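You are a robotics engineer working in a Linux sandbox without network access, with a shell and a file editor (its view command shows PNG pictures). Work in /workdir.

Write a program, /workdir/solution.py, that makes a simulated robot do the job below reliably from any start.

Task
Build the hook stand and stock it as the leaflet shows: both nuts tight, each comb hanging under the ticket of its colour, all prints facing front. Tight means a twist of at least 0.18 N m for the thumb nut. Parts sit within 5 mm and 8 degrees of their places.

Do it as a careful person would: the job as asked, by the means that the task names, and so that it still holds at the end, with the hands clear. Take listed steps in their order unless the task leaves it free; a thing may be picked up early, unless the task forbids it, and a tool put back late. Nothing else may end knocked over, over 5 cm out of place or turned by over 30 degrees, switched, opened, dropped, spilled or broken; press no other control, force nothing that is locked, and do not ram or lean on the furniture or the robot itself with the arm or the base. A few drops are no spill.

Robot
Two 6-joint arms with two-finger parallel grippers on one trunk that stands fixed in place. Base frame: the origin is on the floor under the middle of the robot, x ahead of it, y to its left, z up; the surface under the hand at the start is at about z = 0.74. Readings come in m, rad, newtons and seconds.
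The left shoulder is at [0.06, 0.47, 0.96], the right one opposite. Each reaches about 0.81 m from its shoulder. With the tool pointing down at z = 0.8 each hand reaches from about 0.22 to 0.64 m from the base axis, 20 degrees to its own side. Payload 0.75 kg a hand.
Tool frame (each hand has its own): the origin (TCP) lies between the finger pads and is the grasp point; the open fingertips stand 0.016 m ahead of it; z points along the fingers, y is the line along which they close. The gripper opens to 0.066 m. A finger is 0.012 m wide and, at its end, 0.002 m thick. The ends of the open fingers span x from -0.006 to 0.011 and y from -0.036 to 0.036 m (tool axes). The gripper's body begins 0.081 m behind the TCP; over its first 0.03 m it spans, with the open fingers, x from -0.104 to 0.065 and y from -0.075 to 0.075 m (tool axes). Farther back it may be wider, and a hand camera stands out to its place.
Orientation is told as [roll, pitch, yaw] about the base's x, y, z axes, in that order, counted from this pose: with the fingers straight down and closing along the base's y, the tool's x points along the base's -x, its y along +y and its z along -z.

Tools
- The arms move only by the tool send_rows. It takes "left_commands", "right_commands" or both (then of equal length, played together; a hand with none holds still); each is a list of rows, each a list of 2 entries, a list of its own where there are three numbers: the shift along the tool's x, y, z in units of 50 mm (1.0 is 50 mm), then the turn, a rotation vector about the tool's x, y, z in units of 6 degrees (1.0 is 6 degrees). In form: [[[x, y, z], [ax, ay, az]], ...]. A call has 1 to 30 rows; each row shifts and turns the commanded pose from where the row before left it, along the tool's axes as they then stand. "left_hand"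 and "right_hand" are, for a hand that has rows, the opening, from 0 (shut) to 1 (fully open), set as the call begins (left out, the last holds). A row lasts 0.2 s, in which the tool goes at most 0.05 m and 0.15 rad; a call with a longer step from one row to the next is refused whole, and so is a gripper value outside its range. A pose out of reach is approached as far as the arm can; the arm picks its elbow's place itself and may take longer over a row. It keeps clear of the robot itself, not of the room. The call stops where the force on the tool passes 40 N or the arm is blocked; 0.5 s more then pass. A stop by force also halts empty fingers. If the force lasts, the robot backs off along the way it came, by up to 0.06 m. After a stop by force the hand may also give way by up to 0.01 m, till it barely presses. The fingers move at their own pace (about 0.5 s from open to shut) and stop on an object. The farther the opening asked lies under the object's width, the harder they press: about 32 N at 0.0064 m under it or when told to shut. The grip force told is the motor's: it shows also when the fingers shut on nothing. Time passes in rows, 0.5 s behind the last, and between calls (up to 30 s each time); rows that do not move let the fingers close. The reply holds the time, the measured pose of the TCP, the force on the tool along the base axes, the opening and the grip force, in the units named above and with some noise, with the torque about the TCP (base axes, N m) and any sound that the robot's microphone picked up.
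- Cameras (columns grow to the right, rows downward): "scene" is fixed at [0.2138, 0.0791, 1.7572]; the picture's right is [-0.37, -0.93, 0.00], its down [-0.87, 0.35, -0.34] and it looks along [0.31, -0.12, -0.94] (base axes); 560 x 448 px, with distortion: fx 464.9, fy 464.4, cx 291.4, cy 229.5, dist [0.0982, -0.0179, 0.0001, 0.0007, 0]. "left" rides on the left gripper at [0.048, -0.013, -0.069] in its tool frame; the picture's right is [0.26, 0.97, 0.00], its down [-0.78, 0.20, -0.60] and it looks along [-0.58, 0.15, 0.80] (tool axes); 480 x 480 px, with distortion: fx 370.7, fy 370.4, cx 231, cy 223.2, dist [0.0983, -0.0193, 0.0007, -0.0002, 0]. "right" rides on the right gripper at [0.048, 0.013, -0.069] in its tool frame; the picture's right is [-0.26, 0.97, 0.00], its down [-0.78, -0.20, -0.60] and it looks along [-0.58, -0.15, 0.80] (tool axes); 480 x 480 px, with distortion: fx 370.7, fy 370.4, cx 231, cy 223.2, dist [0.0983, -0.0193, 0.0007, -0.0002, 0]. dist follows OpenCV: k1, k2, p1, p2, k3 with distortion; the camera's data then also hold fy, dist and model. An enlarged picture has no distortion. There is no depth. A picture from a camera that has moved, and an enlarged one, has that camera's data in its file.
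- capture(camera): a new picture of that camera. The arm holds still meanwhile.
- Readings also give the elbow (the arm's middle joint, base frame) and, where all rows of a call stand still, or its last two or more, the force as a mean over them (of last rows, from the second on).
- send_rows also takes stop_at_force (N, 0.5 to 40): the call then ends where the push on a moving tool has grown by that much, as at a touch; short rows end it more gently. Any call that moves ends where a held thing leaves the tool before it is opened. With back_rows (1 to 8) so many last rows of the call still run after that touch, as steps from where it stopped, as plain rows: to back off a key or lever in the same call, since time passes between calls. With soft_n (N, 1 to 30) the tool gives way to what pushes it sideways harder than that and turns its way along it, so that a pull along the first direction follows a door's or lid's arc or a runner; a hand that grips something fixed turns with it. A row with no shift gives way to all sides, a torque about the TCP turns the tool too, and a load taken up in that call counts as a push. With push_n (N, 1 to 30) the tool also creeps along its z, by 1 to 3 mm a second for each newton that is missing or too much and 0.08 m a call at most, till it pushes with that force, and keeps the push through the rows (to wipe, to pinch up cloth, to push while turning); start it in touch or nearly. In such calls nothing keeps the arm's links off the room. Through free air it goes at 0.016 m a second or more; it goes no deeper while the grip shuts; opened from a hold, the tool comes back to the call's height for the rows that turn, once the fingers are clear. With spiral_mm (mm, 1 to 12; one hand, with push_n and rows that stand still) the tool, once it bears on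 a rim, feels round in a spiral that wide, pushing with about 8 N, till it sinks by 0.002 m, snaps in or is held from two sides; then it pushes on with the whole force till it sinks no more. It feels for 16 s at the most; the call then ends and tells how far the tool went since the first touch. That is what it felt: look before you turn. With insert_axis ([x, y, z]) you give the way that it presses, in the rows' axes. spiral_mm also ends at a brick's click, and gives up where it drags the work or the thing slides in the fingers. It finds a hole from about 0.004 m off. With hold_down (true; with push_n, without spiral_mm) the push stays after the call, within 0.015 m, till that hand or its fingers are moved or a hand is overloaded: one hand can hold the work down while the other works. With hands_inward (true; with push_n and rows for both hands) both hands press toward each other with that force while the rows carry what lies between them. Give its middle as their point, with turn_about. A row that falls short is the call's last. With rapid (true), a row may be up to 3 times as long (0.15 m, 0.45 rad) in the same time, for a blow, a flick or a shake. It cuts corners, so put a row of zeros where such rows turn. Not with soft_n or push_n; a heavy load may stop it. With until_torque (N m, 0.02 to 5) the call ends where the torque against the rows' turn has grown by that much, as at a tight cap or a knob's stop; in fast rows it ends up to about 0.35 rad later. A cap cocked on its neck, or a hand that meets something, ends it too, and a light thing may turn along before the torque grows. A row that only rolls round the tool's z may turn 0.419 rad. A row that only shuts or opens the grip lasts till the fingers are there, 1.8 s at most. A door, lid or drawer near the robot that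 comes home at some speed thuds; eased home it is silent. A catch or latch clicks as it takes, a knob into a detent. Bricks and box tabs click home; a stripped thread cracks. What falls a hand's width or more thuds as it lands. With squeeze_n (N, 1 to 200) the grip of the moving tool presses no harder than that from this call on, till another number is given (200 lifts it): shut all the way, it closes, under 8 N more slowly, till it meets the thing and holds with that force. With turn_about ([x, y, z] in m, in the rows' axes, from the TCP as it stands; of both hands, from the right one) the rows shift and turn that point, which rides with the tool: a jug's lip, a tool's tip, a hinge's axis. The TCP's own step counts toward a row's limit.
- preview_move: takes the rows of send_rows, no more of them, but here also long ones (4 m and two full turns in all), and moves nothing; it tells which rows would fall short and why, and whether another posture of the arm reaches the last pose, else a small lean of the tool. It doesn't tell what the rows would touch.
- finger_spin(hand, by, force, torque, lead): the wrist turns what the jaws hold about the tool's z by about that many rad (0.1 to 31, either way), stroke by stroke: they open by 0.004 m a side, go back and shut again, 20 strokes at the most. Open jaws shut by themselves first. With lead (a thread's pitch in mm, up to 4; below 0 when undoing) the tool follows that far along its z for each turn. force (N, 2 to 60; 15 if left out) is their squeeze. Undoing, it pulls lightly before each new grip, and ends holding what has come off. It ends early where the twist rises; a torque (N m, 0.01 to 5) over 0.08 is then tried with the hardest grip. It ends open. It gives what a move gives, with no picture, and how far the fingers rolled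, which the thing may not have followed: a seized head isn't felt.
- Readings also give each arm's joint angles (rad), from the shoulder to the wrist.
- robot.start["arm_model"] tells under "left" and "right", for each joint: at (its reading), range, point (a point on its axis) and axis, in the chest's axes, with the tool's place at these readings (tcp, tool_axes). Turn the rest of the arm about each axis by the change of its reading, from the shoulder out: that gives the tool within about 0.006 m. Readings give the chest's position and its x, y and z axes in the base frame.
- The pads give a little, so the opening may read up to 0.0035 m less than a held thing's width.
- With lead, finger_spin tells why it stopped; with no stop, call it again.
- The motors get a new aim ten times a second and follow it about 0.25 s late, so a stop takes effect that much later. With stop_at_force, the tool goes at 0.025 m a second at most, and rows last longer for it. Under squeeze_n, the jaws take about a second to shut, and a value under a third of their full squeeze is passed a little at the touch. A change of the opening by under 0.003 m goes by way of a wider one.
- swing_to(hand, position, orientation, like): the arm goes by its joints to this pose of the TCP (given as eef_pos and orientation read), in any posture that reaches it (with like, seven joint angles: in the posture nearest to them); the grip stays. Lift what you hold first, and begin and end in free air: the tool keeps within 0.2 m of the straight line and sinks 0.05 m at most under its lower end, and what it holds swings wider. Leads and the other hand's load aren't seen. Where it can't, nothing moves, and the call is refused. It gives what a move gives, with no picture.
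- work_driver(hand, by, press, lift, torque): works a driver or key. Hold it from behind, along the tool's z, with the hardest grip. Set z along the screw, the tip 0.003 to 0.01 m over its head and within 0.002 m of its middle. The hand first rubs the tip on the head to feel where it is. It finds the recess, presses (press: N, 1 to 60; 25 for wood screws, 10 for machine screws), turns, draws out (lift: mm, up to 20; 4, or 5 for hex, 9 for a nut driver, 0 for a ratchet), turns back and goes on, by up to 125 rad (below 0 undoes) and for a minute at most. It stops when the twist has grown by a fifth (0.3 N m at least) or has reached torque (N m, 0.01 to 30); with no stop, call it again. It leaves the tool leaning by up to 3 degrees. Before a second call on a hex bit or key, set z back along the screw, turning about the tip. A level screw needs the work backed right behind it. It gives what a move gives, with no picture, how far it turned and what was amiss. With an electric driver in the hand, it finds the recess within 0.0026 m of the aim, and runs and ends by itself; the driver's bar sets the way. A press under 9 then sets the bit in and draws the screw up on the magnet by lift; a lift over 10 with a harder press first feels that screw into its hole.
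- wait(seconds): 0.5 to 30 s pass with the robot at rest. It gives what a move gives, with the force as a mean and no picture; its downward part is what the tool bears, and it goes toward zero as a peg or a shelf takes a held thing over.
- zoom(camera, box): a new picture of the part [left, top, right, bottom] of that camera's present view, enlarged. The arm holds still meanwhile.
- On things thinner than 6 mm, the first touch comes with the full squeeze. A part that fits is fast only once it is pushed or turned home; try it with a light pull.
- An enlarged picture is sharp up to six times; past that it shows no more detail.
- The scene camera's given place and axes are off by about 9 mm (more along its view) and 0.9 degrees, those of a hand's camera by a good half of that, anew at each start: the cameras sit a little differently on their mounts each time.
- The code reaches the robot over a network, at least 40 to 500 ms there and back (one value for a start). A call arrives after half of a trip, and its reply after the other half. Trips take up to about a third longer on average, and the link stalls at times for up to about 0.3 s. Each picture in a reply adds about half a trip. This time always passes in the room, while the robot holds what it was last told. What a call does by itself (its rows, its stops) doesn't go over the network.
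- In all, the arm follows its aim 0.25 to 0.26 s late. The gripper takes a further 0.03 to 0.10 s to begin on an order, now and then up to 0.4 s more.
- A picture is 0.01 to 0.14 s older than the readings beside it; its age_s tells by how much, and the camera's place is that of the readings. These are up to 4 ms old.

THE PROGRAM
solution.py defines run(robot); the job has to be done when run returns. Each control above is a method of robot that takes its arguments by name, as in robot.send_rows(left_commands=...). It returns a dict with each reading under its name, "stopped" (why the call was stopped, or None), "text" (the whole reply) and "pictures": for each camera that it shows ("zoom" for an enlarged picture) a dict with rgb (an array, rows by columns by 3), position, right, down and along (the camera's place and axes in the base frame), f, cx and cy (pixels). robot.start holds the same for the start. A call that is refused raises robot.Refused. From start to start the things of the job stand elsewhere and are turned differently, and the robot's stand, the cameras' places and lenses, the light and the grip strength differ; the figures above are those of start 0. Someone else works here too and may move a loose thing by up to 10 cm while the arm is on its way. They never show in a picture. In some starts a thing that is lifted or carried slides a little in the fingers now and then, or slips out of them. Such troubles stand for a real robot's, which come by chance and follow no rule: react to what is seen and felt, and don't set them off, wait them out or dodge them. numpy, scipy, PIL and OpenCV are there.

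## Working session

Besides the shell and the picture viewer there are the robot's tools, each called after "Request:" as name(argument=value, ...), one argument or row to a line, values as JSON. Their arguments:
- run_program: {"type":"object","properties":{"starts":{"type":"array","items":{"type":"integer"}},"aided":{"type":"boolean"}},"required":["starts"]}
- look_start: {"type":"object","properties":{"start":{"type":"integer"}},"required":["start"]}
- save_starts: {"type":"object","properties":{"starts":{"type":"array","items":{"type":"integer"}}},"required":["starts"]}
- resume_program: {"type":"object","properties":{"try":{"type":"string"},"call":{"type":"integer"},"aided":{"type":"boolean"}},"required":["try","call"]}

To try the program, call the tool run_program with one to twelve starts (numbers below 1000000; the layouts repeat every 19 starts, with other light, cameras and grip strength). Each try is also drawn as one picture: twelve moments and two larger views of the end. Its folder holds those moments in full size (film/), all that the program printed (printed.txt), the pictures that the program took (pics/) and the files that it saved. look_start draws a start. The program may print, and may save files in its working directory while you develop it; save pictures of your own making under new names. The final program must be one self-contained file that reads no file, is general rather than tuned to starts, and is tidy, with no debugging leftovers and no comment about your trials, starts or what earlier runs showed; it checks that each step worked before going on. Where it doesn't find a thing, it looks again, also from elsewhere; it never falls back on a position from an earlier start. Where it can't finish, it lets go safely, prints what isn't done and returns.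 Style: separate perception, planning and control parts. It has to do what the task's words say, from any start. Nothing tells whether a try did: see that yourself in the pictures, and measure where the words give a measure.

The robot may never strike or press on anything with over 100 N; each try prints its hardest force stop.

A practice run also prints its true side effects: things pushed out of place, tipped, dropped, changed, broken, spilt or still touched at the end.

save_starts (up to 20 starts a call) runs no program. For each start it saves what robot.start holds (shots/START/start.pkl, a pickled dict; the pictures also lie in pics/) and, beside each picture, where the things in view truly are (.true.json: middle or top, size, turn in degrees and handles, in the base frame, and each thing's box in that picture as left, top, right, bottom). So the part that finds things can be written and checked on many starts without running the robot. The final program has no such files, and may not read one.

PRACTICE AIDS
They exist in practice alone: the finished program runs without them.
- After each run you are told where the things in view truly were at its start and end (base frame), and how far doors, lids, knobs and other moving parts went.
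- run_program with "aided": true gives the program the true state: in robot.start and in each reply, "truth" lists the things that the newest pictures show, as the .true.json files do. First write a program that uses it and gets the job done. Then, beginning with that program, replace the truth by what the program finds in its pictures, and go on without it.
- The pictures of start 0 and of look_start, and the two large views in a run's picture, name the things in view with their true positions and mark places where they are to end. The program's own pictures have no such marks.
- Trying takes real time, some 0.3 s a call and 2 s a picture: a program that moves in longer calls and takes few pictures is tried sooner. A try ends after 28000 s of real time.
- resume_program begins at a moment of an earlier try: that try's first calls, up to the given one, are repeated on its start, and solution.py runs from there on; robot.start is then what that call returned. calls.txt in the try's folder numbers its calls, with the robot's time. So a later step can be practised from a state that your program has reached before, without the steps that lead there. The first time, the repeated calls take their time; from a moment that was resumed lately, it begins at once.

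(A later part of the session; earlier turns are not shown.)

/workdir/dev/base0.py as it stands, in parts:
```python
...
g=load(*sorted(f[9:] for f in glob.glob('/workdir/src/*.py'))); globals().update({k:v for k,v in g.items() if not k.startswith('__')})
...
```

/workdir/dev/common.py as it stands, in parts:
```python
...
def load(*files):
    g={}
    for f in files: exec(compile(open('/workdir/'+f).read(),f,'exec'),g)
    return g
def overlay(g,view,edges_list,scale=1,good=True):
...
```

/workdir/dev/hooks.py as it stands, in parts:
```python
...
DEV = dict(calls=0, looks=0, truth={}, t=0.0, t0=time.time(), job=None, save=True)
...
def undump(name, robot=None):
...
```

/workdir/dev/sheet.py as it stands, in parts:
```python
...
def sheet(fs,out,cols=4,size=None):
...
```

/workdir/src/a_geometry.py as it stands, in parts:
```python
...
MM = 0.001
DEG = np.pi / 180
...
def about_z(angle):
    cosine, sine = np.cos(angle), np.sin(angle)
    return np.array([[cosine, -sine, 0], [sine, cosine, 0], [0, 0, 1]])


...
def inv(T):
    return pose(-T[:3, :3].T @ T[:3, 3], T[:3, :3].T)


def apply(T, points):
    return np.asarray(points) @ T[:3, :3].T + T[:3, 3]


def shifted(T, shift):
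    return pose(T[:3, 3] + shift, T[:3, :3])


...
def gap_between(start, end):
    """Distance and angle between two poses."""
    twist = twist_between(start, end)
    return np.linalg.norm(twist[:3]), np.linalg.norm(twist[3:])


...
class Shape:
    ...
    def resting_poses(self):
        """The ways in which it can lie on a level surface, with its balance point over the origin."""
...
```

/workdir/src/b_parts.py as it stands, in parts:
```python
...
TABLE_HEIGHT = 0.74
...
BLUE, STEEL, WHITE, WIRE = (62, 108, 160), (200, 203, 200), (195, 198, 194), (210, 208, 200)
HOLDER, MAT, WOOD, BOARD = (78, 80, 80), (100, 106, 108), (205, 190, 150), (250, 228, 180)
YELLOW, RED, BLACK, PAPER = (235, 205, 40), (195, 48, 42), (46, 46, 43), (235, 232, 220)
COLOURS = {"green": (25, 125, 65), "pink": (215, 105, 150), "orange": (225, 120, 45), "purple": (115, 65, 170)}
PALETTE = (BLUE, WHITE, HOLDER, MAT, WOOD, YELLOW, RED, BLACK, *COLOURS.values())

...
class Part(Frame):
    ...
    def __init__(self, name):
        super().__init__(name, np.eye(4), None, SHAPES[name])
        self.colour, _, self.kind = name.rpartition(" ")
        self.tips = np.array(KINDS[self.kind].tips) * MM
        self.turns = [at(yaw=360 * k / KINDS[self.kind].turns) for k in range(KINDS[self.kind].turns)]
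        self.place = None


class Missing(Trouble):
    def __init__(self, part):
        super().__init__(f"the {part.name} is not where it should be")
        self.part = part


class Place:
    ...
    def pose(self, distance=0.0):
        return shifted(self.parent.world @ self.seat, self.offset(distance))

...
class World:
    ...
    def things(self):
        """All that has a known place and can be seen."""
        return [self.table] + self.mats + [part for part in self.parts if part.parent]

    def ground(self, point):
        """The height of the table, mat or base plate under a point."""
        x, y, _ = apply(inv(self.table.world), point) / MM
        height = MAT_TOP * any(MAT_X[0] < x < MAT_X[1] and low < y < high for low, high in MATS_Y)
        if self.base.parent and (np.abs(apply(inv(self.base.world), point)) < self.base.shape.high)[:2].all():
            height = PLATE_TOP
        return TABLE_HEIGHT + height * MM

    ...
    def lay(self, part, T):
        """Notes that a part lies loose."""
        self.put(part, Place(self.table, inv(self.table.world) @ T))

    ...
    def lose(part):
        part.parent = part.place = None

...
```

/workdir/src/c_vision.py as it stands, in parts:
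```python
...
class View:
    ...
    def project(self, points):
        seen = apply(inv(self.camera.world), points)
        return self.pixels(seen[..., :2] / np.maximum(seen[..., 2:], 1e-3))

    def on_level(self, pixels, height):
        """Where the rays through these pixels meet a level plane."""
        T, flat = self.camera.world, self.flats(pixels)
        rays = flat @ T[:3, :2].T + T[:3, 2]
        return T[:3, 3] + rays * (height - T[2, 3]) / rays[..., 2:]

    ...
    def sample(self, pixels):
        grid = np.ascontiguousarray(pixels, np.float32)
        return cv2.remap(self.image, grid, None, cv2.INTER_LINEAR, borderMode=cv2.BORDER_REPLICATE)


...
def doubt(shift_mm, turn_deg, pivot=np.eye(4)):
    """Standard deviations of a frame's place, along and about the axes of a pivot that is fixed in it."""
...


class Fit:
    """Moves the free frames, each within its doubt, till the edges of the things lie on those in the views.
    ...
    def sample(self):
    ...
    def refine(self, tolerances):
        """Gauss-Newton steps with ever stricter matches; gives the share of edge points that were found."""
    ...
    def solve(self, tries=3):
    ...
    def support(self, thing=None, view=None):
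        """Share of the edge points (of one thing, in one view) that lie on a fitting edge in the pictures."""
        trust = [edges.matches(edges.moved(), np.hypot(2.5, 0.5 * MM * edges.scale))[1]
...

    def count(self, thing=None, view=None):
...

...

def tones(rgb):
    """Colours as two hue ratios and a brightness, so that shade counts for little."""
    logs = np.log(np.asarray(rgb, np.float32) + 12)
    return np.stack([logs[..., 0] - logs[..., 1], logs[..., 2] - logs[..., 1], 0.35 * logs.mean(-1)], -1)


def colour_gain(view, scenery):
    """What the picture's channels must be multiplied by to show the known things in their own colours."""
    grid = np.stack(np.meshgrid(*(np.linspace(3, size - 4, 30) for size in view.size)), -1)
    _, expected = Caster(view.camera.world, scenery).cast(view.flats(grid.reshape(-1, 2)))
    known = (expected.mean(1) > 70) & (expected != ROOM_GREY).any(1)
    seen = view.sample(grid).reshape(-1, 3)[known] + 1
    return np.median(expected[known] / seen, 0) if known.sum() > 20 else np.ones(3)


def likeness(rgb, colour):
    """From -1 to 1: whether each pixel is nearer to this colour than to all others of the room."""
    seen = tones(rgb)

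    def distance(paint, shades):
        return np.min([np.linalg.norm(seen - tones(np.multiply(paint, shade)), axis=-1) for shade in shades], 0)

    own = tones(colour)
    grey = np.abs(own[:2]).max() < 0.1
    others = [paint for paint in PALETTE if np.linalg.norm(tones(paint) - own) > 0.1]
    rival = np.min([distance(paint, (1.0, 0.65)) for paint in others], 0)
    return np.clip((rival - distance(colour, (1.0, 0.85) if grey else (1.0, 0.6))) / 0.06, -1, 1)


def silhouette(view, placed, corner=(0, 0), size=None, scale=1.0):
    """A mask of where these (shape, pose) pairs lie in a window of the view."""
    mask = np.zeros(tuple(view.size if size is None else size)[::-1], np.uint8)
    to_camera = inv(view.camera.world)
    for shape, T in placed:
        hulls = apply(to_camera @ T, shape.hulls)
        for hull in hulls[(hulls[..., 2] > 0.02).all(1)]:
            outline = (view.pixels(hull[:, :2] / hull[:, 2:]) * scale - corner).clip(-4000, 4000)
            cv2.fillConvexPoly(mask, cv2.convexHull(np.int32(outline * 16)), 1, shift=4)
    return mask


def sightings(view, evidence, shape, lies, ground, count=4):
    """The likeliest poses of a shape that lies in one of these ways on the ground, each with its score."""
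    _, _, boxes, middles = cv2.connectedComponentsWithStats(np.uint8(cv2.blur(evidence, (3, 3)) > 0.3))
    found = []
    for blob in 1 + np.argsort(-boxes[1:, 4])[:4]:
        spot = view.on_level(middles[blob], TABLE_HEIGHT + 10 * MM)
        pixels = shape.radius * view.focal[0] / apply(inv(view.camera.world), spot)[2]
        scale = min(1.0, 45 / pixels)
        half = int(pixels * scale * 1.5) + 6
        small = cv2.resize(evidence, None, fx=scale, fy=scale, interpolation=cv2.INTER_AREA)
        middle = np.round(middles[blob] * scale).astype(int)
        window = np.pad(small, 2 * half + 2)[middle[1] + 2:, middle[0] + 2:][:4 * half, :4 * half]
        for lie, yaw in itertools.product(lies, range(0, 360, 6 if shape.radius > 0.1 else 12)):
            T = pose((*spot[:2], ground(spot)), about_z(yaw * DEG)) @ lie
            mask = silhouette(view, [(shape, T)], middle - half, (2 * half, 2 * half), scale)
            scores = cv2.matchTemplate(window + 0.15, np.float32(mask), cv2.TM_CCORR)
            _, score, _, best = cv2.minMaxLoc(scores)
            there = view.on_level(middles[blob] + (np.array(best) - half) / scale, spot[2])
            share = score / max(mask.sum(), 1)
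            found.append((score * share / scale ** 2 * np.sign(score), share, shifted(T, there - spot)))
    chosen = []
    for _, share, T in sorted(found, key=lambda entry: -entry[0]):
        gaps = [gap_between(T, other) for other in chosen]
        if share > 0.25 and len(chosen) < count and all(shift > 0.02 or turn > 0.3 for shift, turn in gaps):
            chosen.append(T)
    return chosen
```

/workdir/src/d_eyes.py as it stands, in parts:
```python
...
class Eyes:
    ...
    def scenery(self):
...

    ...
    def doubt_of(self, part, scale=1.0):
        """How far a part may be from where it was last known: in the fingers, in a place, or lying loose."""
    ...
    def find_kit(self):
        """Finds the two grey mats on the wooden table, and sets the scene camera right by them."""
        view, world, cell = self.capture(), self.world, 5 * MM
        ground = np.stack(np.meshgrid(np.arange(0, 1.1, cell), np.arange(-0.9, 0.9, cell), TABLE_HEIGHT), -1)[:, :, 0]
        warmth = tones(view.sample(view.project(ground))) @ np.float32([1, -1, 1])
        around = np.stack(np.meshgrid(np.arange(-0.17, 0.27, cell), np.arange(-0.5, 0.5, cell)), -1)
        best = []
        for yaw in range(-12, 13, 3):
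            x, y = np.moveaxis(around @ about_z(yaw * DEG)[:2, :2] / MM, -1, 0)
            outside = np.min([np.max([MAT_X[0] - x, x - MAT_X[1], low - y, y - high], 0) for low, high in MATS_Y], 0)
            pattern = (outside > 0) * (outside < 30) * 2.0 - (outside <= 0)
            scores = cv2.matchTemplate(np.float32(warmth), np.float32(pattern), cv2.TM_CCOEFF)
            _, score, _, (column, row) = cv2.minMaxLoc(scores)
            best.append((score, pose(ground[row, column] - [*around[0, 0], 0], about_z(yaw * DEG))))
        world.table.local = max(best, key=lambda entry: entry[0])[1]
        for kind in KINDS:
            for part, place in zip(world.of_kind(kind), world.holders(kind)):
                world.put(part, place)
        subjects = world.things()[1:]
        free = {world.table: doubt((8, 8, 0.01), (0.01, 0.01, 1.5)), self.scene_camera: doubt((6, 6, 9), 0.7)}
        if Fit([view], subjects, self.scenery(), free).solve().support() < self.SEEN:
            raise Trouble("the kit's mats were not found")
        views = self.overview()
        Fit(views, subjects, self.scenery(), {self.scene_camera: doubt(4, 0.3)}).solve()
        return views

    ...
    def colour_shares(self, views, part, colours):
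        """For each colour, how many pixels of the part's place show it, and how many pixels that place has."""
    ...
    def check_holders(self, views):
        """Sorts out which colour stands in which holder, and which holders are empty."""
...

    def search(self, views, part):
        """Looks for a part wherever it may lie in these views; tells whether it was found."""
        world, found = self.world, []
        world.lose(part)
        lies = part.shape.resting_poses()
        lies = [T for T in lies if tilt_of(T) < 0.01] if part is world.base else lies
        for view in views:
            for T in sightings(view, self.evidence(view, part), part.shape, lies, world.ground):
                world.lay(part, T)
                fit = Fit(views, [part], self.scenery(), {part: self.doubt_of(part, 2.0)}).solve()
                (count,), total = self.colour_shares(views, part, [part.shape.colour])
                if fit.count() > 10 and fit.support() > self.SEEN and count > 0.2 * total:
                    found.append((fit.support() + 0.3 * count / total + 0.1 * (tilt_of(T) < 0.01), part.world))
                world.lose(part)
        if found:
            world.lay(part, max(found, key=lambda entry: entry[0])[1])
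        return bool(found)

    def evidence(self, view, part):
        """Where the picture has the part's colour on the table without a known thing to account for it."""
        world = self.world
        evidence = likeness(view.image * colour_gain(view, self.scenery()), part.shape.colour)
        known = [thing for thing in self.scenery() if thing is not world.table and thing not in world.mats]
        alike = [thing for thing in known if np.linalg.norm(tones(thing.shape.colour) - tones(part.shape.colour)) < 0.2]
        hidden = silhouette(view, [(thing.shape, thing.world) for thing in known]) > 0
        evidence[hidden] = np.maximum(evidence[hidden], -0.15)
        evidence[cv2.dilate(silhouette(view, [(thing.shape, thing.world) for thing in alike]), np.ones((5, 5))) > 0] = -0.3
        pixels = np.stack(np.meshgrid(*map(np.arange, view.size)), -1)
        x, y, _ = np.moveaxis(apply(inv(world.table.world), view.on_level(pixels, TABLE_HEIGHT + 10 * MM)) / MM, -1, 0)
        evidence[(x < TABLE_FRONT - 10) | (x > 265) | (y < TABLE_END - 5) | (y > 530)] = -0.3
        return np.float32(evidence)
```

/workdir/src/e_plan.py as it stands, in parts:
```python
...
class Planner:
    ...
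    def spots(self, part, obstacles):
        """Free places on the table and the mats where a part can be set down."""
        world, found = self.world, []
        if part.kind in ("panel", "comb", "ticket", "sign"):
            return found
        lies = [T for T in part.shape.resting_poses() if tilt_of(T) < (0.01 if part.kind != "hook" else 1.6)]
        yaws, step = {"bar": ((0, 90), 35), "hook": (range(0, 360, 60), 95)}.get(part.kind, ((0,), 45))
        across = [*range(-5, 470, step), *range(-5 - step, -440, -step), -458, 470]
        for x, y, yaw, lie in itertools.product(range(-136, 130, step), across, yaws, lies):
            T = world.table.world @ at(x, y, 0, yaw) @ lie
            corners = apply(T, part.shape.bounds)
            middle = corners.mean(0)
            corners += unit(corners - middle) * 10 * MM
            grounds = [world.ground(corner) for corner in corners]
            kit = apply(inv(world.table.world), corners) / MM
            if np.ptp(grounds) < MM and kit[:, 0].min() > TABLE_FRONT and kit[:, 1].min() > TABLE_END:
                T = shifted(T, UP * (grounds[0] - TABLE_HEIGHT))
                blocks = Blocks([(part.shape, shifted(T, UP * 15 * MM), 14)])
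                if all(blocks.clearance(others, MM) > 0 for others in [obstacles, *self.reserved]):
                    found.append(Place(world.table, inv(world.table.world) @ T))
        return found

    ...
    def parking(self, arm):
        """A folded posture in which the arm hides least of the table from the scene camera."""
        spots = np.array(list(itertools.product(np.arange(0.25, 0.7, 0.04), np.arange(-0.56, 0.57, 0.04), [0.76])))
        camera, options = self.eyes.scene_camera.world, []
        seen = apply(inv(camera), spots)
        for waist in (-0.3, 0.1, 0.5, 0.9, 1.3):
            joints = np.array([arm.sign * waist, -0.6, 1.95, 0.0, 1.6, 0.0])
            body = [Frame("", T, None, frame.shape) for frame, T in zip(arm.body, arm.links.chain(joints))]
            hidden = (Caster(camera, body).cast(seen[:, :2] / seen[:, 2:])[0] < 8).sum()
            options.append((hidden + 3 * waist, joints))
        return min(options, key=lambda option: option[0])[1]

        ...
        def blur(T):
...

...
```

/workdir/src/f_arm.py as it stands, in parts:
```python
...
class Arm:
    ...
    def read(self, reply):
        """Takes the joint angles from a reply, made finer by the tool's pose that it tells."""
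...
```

View /workdir/pics/a.png

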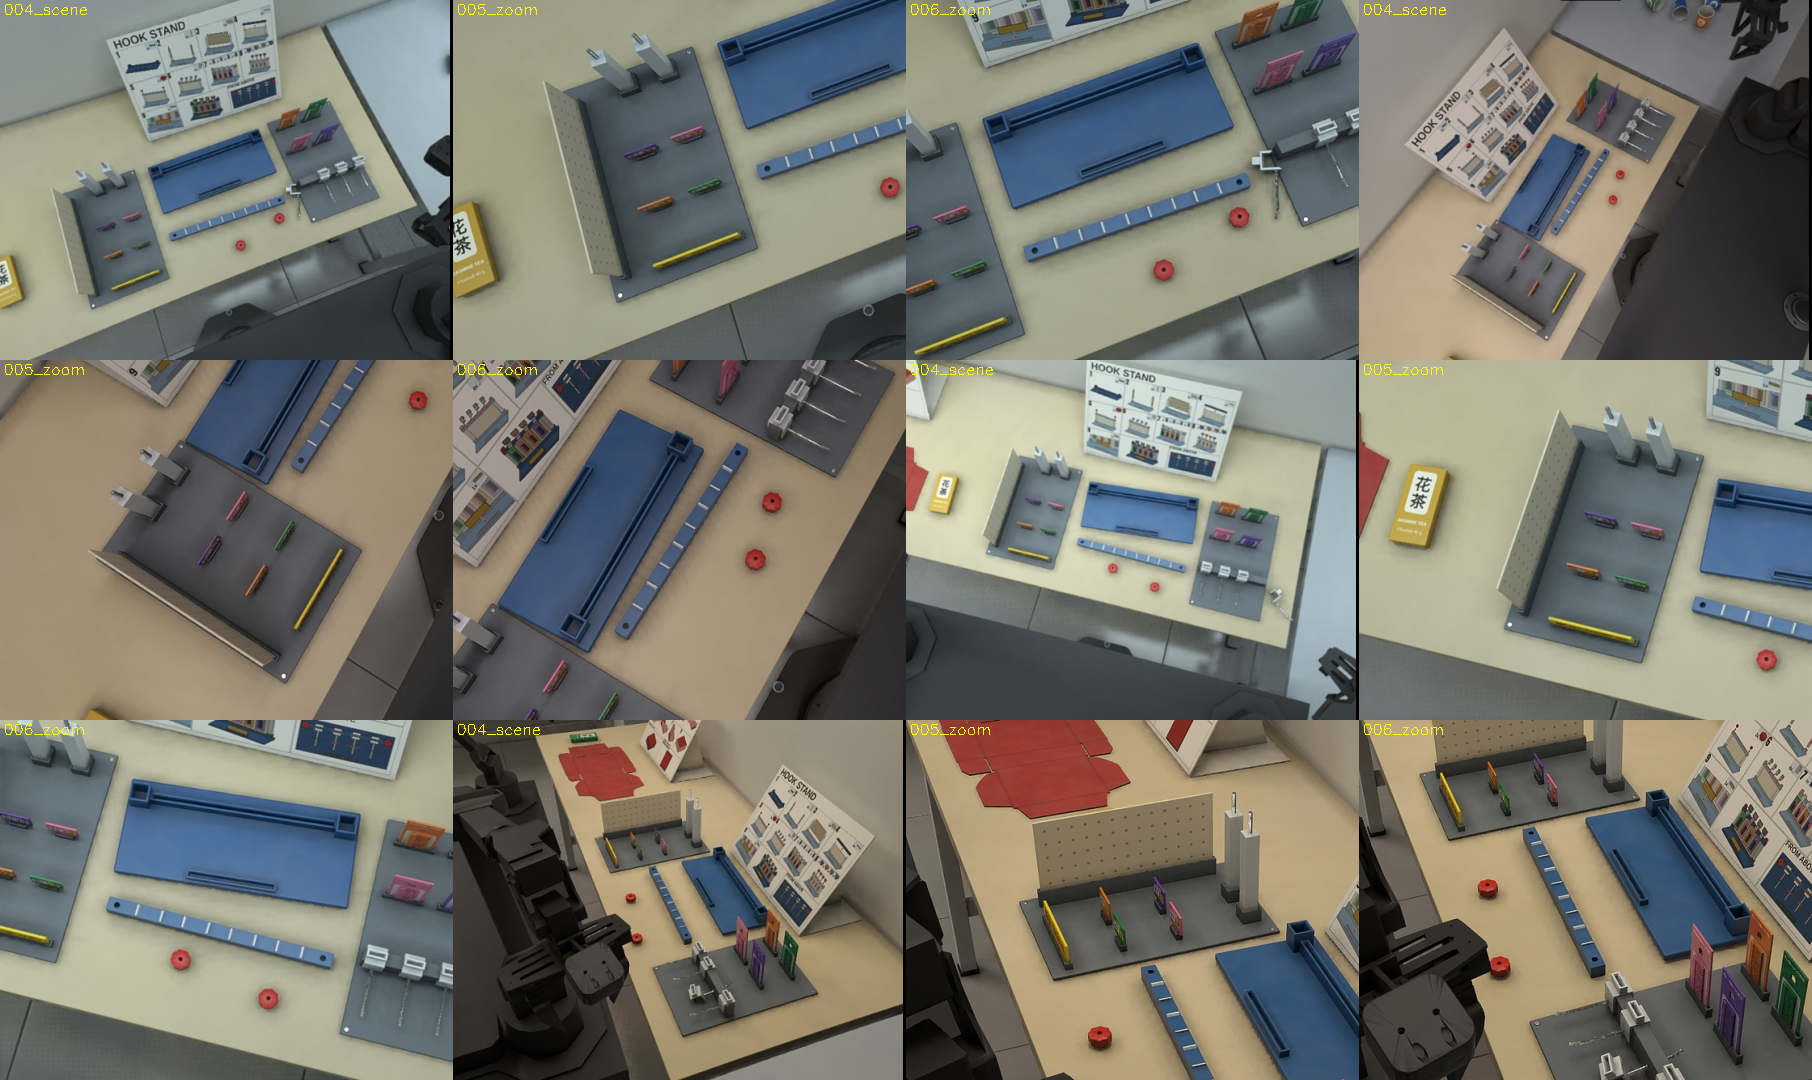

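```bash
cd /workdir && cat runs/011_start16/calls.txt && python3 - <<'E'
p='/workdir/src/c_vision.py'; s=open(p).read()
a=s.index('def tones('); b=s.index('def colour_gain')
s=s[:a]+'''def tones(rgb):
    """Colours as a complex number whose angle is the hue and whose size is the depth of the colour."""
    red, green, blue = np.moveaxis(np.log(np.asarray(rgb, np.float32) + 12), -1, 0)
    return (red - green) / 2 ** 0.5 + 1j * (red + green - 2 * blue) / 6 ** 0.5


'''+s[b:]
a=s.index('def likeness('); b=s.index('def silhouette')
s=s[:a]+'''def likeness(rgb, colour):
    """From -1 to 1: whether each pixel has this colour rather than another of the kit or the table."""
    seen, own, light = tones(rgb), tones(colour), np.mean(rgb, -1)
    if abs(own) < 0.1:
        return np.clip(np.minimum((0.13 - np.abs(seen)) / 0.04, (light - 140) / 20), -1, 1)
    rival = np.min([np.abs(np.angle(seen / tones(paint))) for paint in PALETTE if paint != colour], 0)
    least = min(0.5 if abs(np.angle(own / tones(WOOD))) < 0.9 else 0.17, 0.6 * abs(own))
    tests = (rival - np.abs(np.angle(seen / own))) / 0.1, (np.abs(seen) - least) / 0.05, (light - 25) / 10
    return np.clip(np.min(tests, 0), -1, 1)


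'''+s[b:]
a=s.index('def sightings(')
s=s[:a]+'''def sightings(view, evidence, shape, lies, ground, count=4):
    """The likeliest poses of a shape that lies on the ground in one of these ways."""
    _, _, boxes, middles = cv2.connectedComponentsWithStats(np.uint8(cv2.blur(evidence, (3, 3)) > 0.3))
    found = []
    for blob in 1 + np.argsort(-boxes[1:, 4])[:4]:
        spot = view.on_level(middles[blob], TABLE_HEIGHT + 10 * MM)
        pixels = shape.radius * view.focal[0] / apply(inv(view.camera.world), spot)[2]
        if boxes[blob, 2:4].max() < 0.25 * pixels:
            continue
        scale = min(1.0, 50 / pixels)
        half, middle = int(pixels * scale * 1.5) + 6, np.round(middles[blob] * scale).astype(int)
        small = cv2.resize(evidence, None, fx=scale, fy=scale, interpolation=cv2.INTER_AREA)
        window = np.pad(small, 2 * half + 2)[middle[1] + 2:, middle[0] + 2:][:4 * half, :4 * half] + 0.15
        for lie, yaw in itertools.product(lies, range(0, 360, 4 if shape.radius > 0.1 else 12)):
            T = pose((*spot[:2], ground(spot)), about_z(yaw * DEG)) @ lie
            mask = silhouette(view, [(shape, T)], middle - half, (2 * half, 2 * half), scale)
            _, score, _, best = cv2.minMaxLoc(cv2.matchTemplate(window, np.float32(mask), cv2.TM_CCORR))
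            there = view.on_level(middles[blob] + (np.array(best) - half) / scale, spot[2])
            if score > 0.2 * mask.sum() > 0:
                found.append((score ** 2 / mask.sum() / scale ** 2, shifted(T, there - spot)))
    chosen = []
    for _, T in sorted(found, key=lambda entry: -entry[0]):
        gaps = [gap_between(T, other) for other in chosen]
        if len(chosen) < count and all(shift > 0.02 or turn > 0.3 for shift, turn in gaps):
            chosen.append(T)
    return chosen
'''
open(p,'w').write(s)
p='/workdir/src/b_parts.py'; s=open(p).read()
s=s.replace("PALETTE = (BLUE, WHITE, HOLDER, MAT, WOOD, YELLOW, RED, BLACK, *COLOURS.values())","PALETTE = (BLUE, YELLOW, RED, *COLOURS.values())")
s=s.replace('''        self.place = None


class Missing''','''        self.place = None
        self.lies = []
        for T in sorted(self.shape.resting_poses(), key=tilt_of):
            if all((T @ turn)[2, :3] @ known[2, :3] < 0.99 for known in self.lies for turn in self.turns):
                self.lies.append(T)


class Missing''')
open(p,'w').write(s)
p='/workdir/src/e_plan.py'; s=open(p).read()
s=s.replace("lies = [T for T in part.shape.resting_poses() if","lies = [T for T in part.lies if").replace("(-0.3, 0.1, 0.5, 0.9, 1.3)","(-0.3, 0.1, 0.5, 0.9, 1.3, 1.7)")
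open(p,'w').write(s)
p='/workdir/src/d_eyes.py'; s=open(p).read()
s=s.replace('''        warmth = tones(view.sample(view.project(ground))) @ np.float32([1, -1, 1])
''','''        colours = view.sample(view.project(ground))
        warmth = tones(colours).imag + 0.35 * np.log(colours.mean(-1) + 12)
''')
a=s.index('    def search(self'); b=s.index('    def evidence(')
s=s[:a]+'''    def search(self, views, part):
        """Looks for a part wherever it may lie in these views; tells how well the best find fits them."""
        world, found = self.world, [(0.0, None)]
        world.lose(part)
        maps = [self.evidence(view, part) for view in views]
        for lies in ([part.lies[:1]] if part is world.base else [part.lies[:1], part.lies[1:]]):
            poses = [T for view, evidence in zip(views, maps)
                     for T in sightings(view, evidence, part.shape, lies, world.ground)]
            for T in poses:
                world.lay(part, T)
                fit = Fit(views, [part], self.scenery(), {part: self.doubt_of(part, 2.0)}).solve()
                if fit.count() > 10 and fit.support() > self.SEEN:
                    (count,), total = self.colour_shares(views, part, [part.shape.colour])
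                    found += [(fit.support() * min(1.0, 0.5 + count / total), part.world)] if count > 0.2 * total else []
            world.lose(part)
            if part.kind != "hook" and max(score for score, _ in found) > 0.7:
                break
        score, T = max(found, key=lambda entry: entry[0])
        if score:
            world.lay(part, T)
        return score

'''+s[b:]
s=s.replace("np.linalg.norm(tones(thing.shape.colour) - tones(part.shape.colour)) < 0.2]","likeness(thing.shape.colour, part.shape.colour) > 0]")
open(p,'w').write(s)
E
cat >> dev/base0.py <<'E'
class Replay:
    """pictures of a run, in order"""
    Refused=Exception
    def __init__(s,run):
        s.dir=f'/workdir/runs/{run}'; s.start=pickle.load(open(f'/workdir/shots/{int(run.split("start")[1])%19}/start.pkl','rb')); s.files=[f for f in sorted(glob.glob(s.dir+'/pics/*.png')) if '/000_' not in f]
    def capture(s,**k):
        f=s.files.pop(0); p=json.load(open(f[:-4]+'.json')); p['rgb']=cv2.imread(f)[...,::-1]; return {'pictures':{'x':p},'text':''}
    zoom=capture
def dev():
    exec(compile(open('/workdir/dev/hooks.py').read(),'hooks','exec'),g); globals().update({k:v for k,v in g.items() if not k.startswith('__')}); g['DEV']['save']=False
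    np.set_printoptions(precision=2,suppress=True,linewidth=200); return g
def draw(view,edges,scale=1):
    view.rgb=np.uint8(view.image.clip(0,255)); return overlay(g,view,edges,scale)
E
sed -i "s/^    g={}/    g={'__name__':'sol'}/" dev/common.py
cat > dev/t_search.py <<'E'
from base0 import *
globals().update({k:v for k,v in dev().items() if k[:2]!='__'})
ims=[]
for run in sys.argv[1:]:
    r=Replay(run); j=undump(glob.glob(r.dir+'/state*')[0],r); DEV['job']=j; w=j.world; e=j.eyes
    views=e.find_kit(); print(run)
    print([(p.name,round(Fit(views,[p],e.scenery(),{p:doubt(1e-3,1e-3)}).refine((1,)),2)) for p in w.parts if p.place])
    e.check_holders(views)
    for p in w.parts:
        if not p.parent: print(e.search(views,p))
    f=Fit(views,w.things()[1:],e.scenery(),{e.scene_camera:doubt(1e-3,1e-3)}); f.refine((1,))
    ims+=[draw(v,f.edges) for v in views[1:]]
sheet(ims,'pics/a.png',4)
E
rm -f pics/a.png; python3 dev/t_search.py 011_start3 011_start7 011_start15 011_start16
```

```text
1 3.6 s send_rows
2 7.6 s send_rows
3 8.2 s capture
4 9.3 s zoom
5 10.0 s zoom
6 10.6 s zoom
011_start3
[('upright', 0.73), ('upright', 0.81), ('panel', 0.97), ('hook', 0.03), ('hook', 0.88), ('hook', 0.92), ('hook', 0.86), ('green comb', 0.9), ('pink comb', 0.78), ('orange comb', 0.95), ('purple comb', 0.77), ('green ticket', 0.55), ('pink ticket', 0.87), ('orange ticket', 0.82), ('purple ticket', 0.77), ('sign', 1.0)]Traceback (most recent call last):
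  File "/workdir/dev/t_search.py", line 10, in <module>
    if not p.parent: print(e.search(views,p))
                           ~~~~~~~~^^^^^^^^^
  File "hooks", line 66, in <lambda>
  File "hooks", line 96, in _
  File "src/d_eyes.py", line 193, in search
    for lies in ([part.lies[:1]] if part is world.base else [part.lies[:1], part.lies[1:]]):
                  ^^^^^^^^^
AttributeError: 'Part' object has no attribute 'lies'
```

View /workdir/pics/a.png

```text
The path /workdir/pics/a.png does not exist. Please provide a valid path.
```

```bash
cd /workdir; ls; wc -l src/*.py dev/*.py exp/*.py; cat build.sh; cat src/a_geometry.py
```

```text
build.sh
dev
exp
pics
runs
shots
solution.py
src
src_old
start0
   260 src/a_geometry.py
   311 src/b_parts.py
   447 src/c_vision.py
   222 src/d_eyes.py
   333 src/e_plan.py
   247 src/f_arm.py
   193 src/g_skills.py
    32 src/h_job.py
    23 dev/an4.py
     9 dev/an4b.py
    28 dev/base0.py
    15 dev/common.py
    17 dev/grip1.py
    68 dev/grip2.py
   156 dev/hooks.py
    25 dev/kin0.py
    35 dev/lib0.py
    42 dev/measure.py
    54 dev/measure2.py
    23 dev/measure3.py
    42 dev/pparts.py
    18 dev/room.py
    15 dev/sheet.py
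     8 dev/t_ev.py
    14 dev/t_plan.py
    13 dev/t_search.py
     7 dev/t_survey.py
    37 exp/e1.py
    44 exp/e2.py
    15 exp/e3.py
    28 exp/e4.py
    30 exp/e5.py
    30 exp/e6.py
    18 exp/e7.py
     6 exp/e8.py
     5 exp/e9.py
  2870 total
#!/bin/bash
cd /workdir
if [ -z "$1" ]; then cat src/*.py > solution.py; else cat src/*.py dev/hooks.py "$@" > solution.py; fi
python3 -c "import ast;ast.parse(open('solution.py').read())"
"""Builds the hook stand and stocks it, with two arms and three cameras.

The kit's shapes are known; where they are is measured by fitting their edges to pictures. One hand carries a
part while the other hand's camera watches it go in. The parts of this file: geometry, the kit, perception,
planning, control, and the job.
"""
import copy
import heapq
import itertools
from collections import namedtuple

import cv2
import numpy as np
from scipy.spatial import ConvexHull

MM = 0.001
DEG = np.pi / 180
UP = np.array([0.0, 0.0, 1.0])


class Trouble(Exception):
    """A step did not work; the message tells how."""


# ======================================================================================
# Geometry: poses are 4 x 4 matrices, twists are (shift, rotation vector)
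# ======================================================================================

def rot(vector):
    return cv2.Rodrigues(np.asarray(vector, float))[0]


def about_y(angle):
    cosine, sine = np.cos(angle), np.sin(angle)
    return np.array([[cosine, 0, sine], [0, 1, 0], [-sine, 0, cosine]])


def about_z(angle):
    cosine, sine = np.cos(angle), np.sin(angle)
    return np.array([[cosine, -sine, 0], [sine, cosine, 0], [0, 0, 1]])


def rotvec(matrix):
    """Rotation vector of a rotation matrix, exact also for very small turns."""
    skew = np.array([matrix[2, 1] - matrix[1, 2], matrix[0, 2] - matrix[2, 0], matrix[1, 0] - matrix[0, 1]]) / 2
    sine, cosine = np.linalg.norm(skew), (np.trace(matrix) - 1) / 2
    if cosine < -0.99:
        return cv2.Rodrigues(np.ascontiguousarray(matrix))[0].ravel()
    return skew * (np.arctan2(sine, cosine) / sine if sine > 1e-9 else 1.0)


def pose(position=(0, 0, 0), rotation=None):
    result = np.eye(4)
    result[:3, 3] = position
    if rotation is not None:
        result[:3, :3] = rotation
    return result


def at(x=0.0, y=0.0, z=0.0, yaw=0.0):
    """Pose from millimetres and degrees."""
    return pose(np.array([x, y, z]) * MM, about_z(yaw * DEG))


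def inv(T):
    return pose(-T[:3, :3].T @ T[:3, 3], T[:3, :3].T)


def apply(T, points):
    return np.asarray(points) @ T[:3, :3].T + T[:3, 3]


def shifted(T, shift):
    return pose(T[:3, 3] + shift, T[:3, :3])


def twisted(T, twist):
    """T shifted, and turned about its own origin, along the axes of its parent."""
    return pose(T[:3, 3] + twist[:3], rot(twist[3:]) @ T[:3, :3])


def twist_between(start, end):
    return np.concatenate([end[:3, 3] - start[:3, 3], rotvec(end[:3, :3] @ start[:3, :3].T)])


def gap_between(start, end):
    """Distance and angle between two poses."""
    twist = twist_between(start, end)
    return np.linalg.norm(twist[:3]), np.linalg.norm(twist[3:])


def yaw_of(T):
    return np.arctan2(T[1, 0] - T[0, 1], T[0, 0] + T[1, 1])


def tilt_of(T):
    return np.arccos(np.clip(T[2, 2], -1, 1))


def wrap(angle):
    return (angle + np.pi) % (2 * np.pi) - np.pi


def unit(vector):
    vector = np.asarray(vector, float)
    return vector / np.maximum(np.linalg.norm(vector, axis=-1, keepdims=True), 1e-12)


def cross(a, b):
    return a[..., [1, 2, 0]] * b[..., [2, 0, 1]] - a[..., [2, 0, 1]] * b[..., [1, 2, 0]]


class Solid:
    """A convex piece of a thing, from its corners in millimetres."""

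    def __init__(self, corners, colour, smooth=False, edges=True, hollow=None):
        self.corners = np.asarray(corners, float) * MM
        self.colour, self.smooth, self.has_edges, self.hollow = colour, smooth, edges, hollow

    def faces_and_edges(self):
        hull = ConvexHull(self.corners)
        planes, face_of = [], []
        for equation in hull.equations:
            same = [i for i, plane in enumerate(planes) if np.abs(plane - equation).max() < 1e-6]
            face_of.append(same[0] if same else len(planes))
            if not same:
                planes.append(equation)
        edges = []
        for i, (triangle, neighbours) in enumerate(zip(hull.simplices, hull.neighbors)):
            for k, j in enumerate(neighbours):
                if j > i and face_of[i] != face_of[j]:
                    edges.append((triangle[(k + 1) % 3], triangle[(k + 2) % 3], face_of[i], face_of[j]))
        return np.array(planes), edges


class Shape:
    """A rigid thing made of convex solids, with the edges that a camera can see on it."""
    FACES = 14

    def __init__(self, solids, rings=()):
        self.solids = solids
        self.corners = np.vstack([solid.corners for solid in solids] + [ring[0] * MM for ring in rings])
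        self.planes = np.tile([0.0, 0.0, 0.0, -1.0], (len(solids), self.FACES, 1))
        self.colours = np.zeros((len(solids), self.FACES, 3))
        self.hulls = np.zeros((len(solids), 8, 3))
        self.hull_normals = np.tile(np.eye(3), (len(solids), 3, 1))
        ends, normals, outline, paint = [], [], [], []
        first = 0
        for i, solid in enumerate(solids):
            planes, edges = solid.faces_and_edges()
            self.planes[i, :len(planes)] = planes
            self.colours[i] = solid.colour
            if len(solid.corners) == 8 and len(planes) == 6:
                self.hulls[i], self.hull_normals[i, 3:] = solid.corners, planes[:, :3]
            else:
                self.hulls[i] = list(itertools.product(*zip(solid.corners.min(0), solid.corners.max(0))))
            if solid.hollow is not None:
                self.colours[i, :len(planes)][planes[:, :3] @ solid.hollow > 0.99] *= 0.55
            for a, b, f, g in edges if solid.has_edges else ():
                ends.append((first + a, first + b))
                normals.append((planes[f, :3], planes[g, :3]))
                outline.append(solid.smooth and planes[f, :3] @ planes[g, :3] > 0.6)
                paint.append(np.zeros(3))
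            first += len(solid.corners)
        for corners, normal, inner_colour in rings:
            for k in range(len(corners)):
                ends.append((first + k, first + (k + 1) % len(corners)))
                normals.append((normal, normal))
                outline.append(False)
                paint.append(inner_colour)
            first += len(corners)
        self.ends = np.array(ends, int).reshape(-1, 2)
        self.normals = np.array(normals, float).reshape(-1, 2, 3)
        self.outline_only = np.array(outline, bool)
        self.paint = np.array(paint, float).reshape(-1, 3)
        self.low, self.high = self.corners.min(0), self.corners.max(0)
        self.middle = (self.low + self.high) / 2
        self.radius = np.linalg.norm(self.high - self.low) / 2
        self.bounds = np.array(list(itertools.product(*zip(self.low, self.high))))
        self.colour = solids[0].colour
        volumes = np.array([ConvexHull(solid.corners).volume for solid in solids])
        self.balance = volumes @ [solid.corners.mean(0) for solid in solids] / volumes.sum()

    def resting_poses(self):
        """The ways in which it can lie on a level surface, with its balance point over the origin."""
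        hull, poses = ConvexHull(self.corners), []
        for plane in hull.equations:
            if any(T[2, :3] @ plane[:3] < -0.99 for T in poses):
                continue
            axis = np.cross(plane[:3], -UP + [1e-9, 0, 0])
            rotation = rot(unit(axis) * np.arccos(np.clip(-plane[2], -1, 1)))
            corners = (self.corners - self.balance) @ rotation.T
            feet = cv2.convexHull(np.float32(corners[corners[:, 2] < corners[:, 2].min() + 0.2 * MM, :2] / MM))
            if cv2.pointPolygonTest(feet, (0, 0), True) > -0.09 * corners[:, 2].min() / MM:
                poses.append(pose(-rotation @ self.balance - UP * corners[:, 2].min(), rotation))
        return poses


def box(x, y, z, colour, **options):
    return Solid(list(itertools.product(x, y, z)), colour, **options)


def span(half, middle=0.0):
    return middle - half, middle + half


def prism(section, axis, extent, colour, **options):
    """A convex section, given in the two other coordinates, drawn out along an axis."""
    return Solid([np.insert(np.array(point, float), axis, end) for point in section for end in extent],
                 colour, **options)


def circle(radius, middle=(0.0, 0.0, 0.0), count=12):
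    angles = (np.arange(count) + 0.5) * 2 * np.pi / count
    return np.column_stack([np.cos(angles), np.sin(angles), 0 * angles]) * radius * (1 + 1.6 / count ** 2) + middle


def rod(start, end, radius, colour, **options):
    axis = unit(np.subtract(end, start))
    across = unit(np.cross(axis, [0.0, 1.0, 0.0]))
    ring = circle(radius) @ np.array([across, np.cross(axis, across), axis])
    return Solid(np.vstack([ring + start, ring + end]), colour, smooth=True, **options)


def pocket(middle, half, wall, z, lead, colour, ends=True):
    """Four mitred walls round a rectangular hole whose mouth is chamfered by lead (width, depth)."""
    section = [(0, z[0]), (wall, z[0]), (wall, z[1]), (lead[0], z[1]), (0, z[1] - lead[1])]
    walls = []
    for axis, side in itertools.product((0, 1) if ends else (0,), (-1, 1)):
        corners = []
        for (out, height), end in itertools.product(section, (-1, 1)):
            corner = [0.0, 0.0, height]
            corner[axis] = middle[axis] + side * (half[axis] + out)
            corner[1 - axis] = middle[1 - axis] + end * (half[1 - axis] + out * ends)
            corners.append(corner)
        walls.append(Solid(corners, colour, hollow=-side * np.eye(3)[axis]))
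    return walls


class Frame:
    """A place in a tree of poses; with a shape it is a thing that can be seen and hit."""

    def __init__(self, name, local, parent=None, shape=None):
        self.name, self.local, self.parent, self.shape = name, local, parent, shape

    @property
    def world(self):
        return self.local if self.parent is None else self.parent.world @ self.local

    @world.setter
    def world(self, T):
        self.local = T if self.parent is None else inv(self.parent.world) @ T

    def chain(self):
        return [self] + (self.parent.chain() if self.parent else [])

    def attach(self, parent):
        T = self.world
        self.parent = parent
        self.world = T
```

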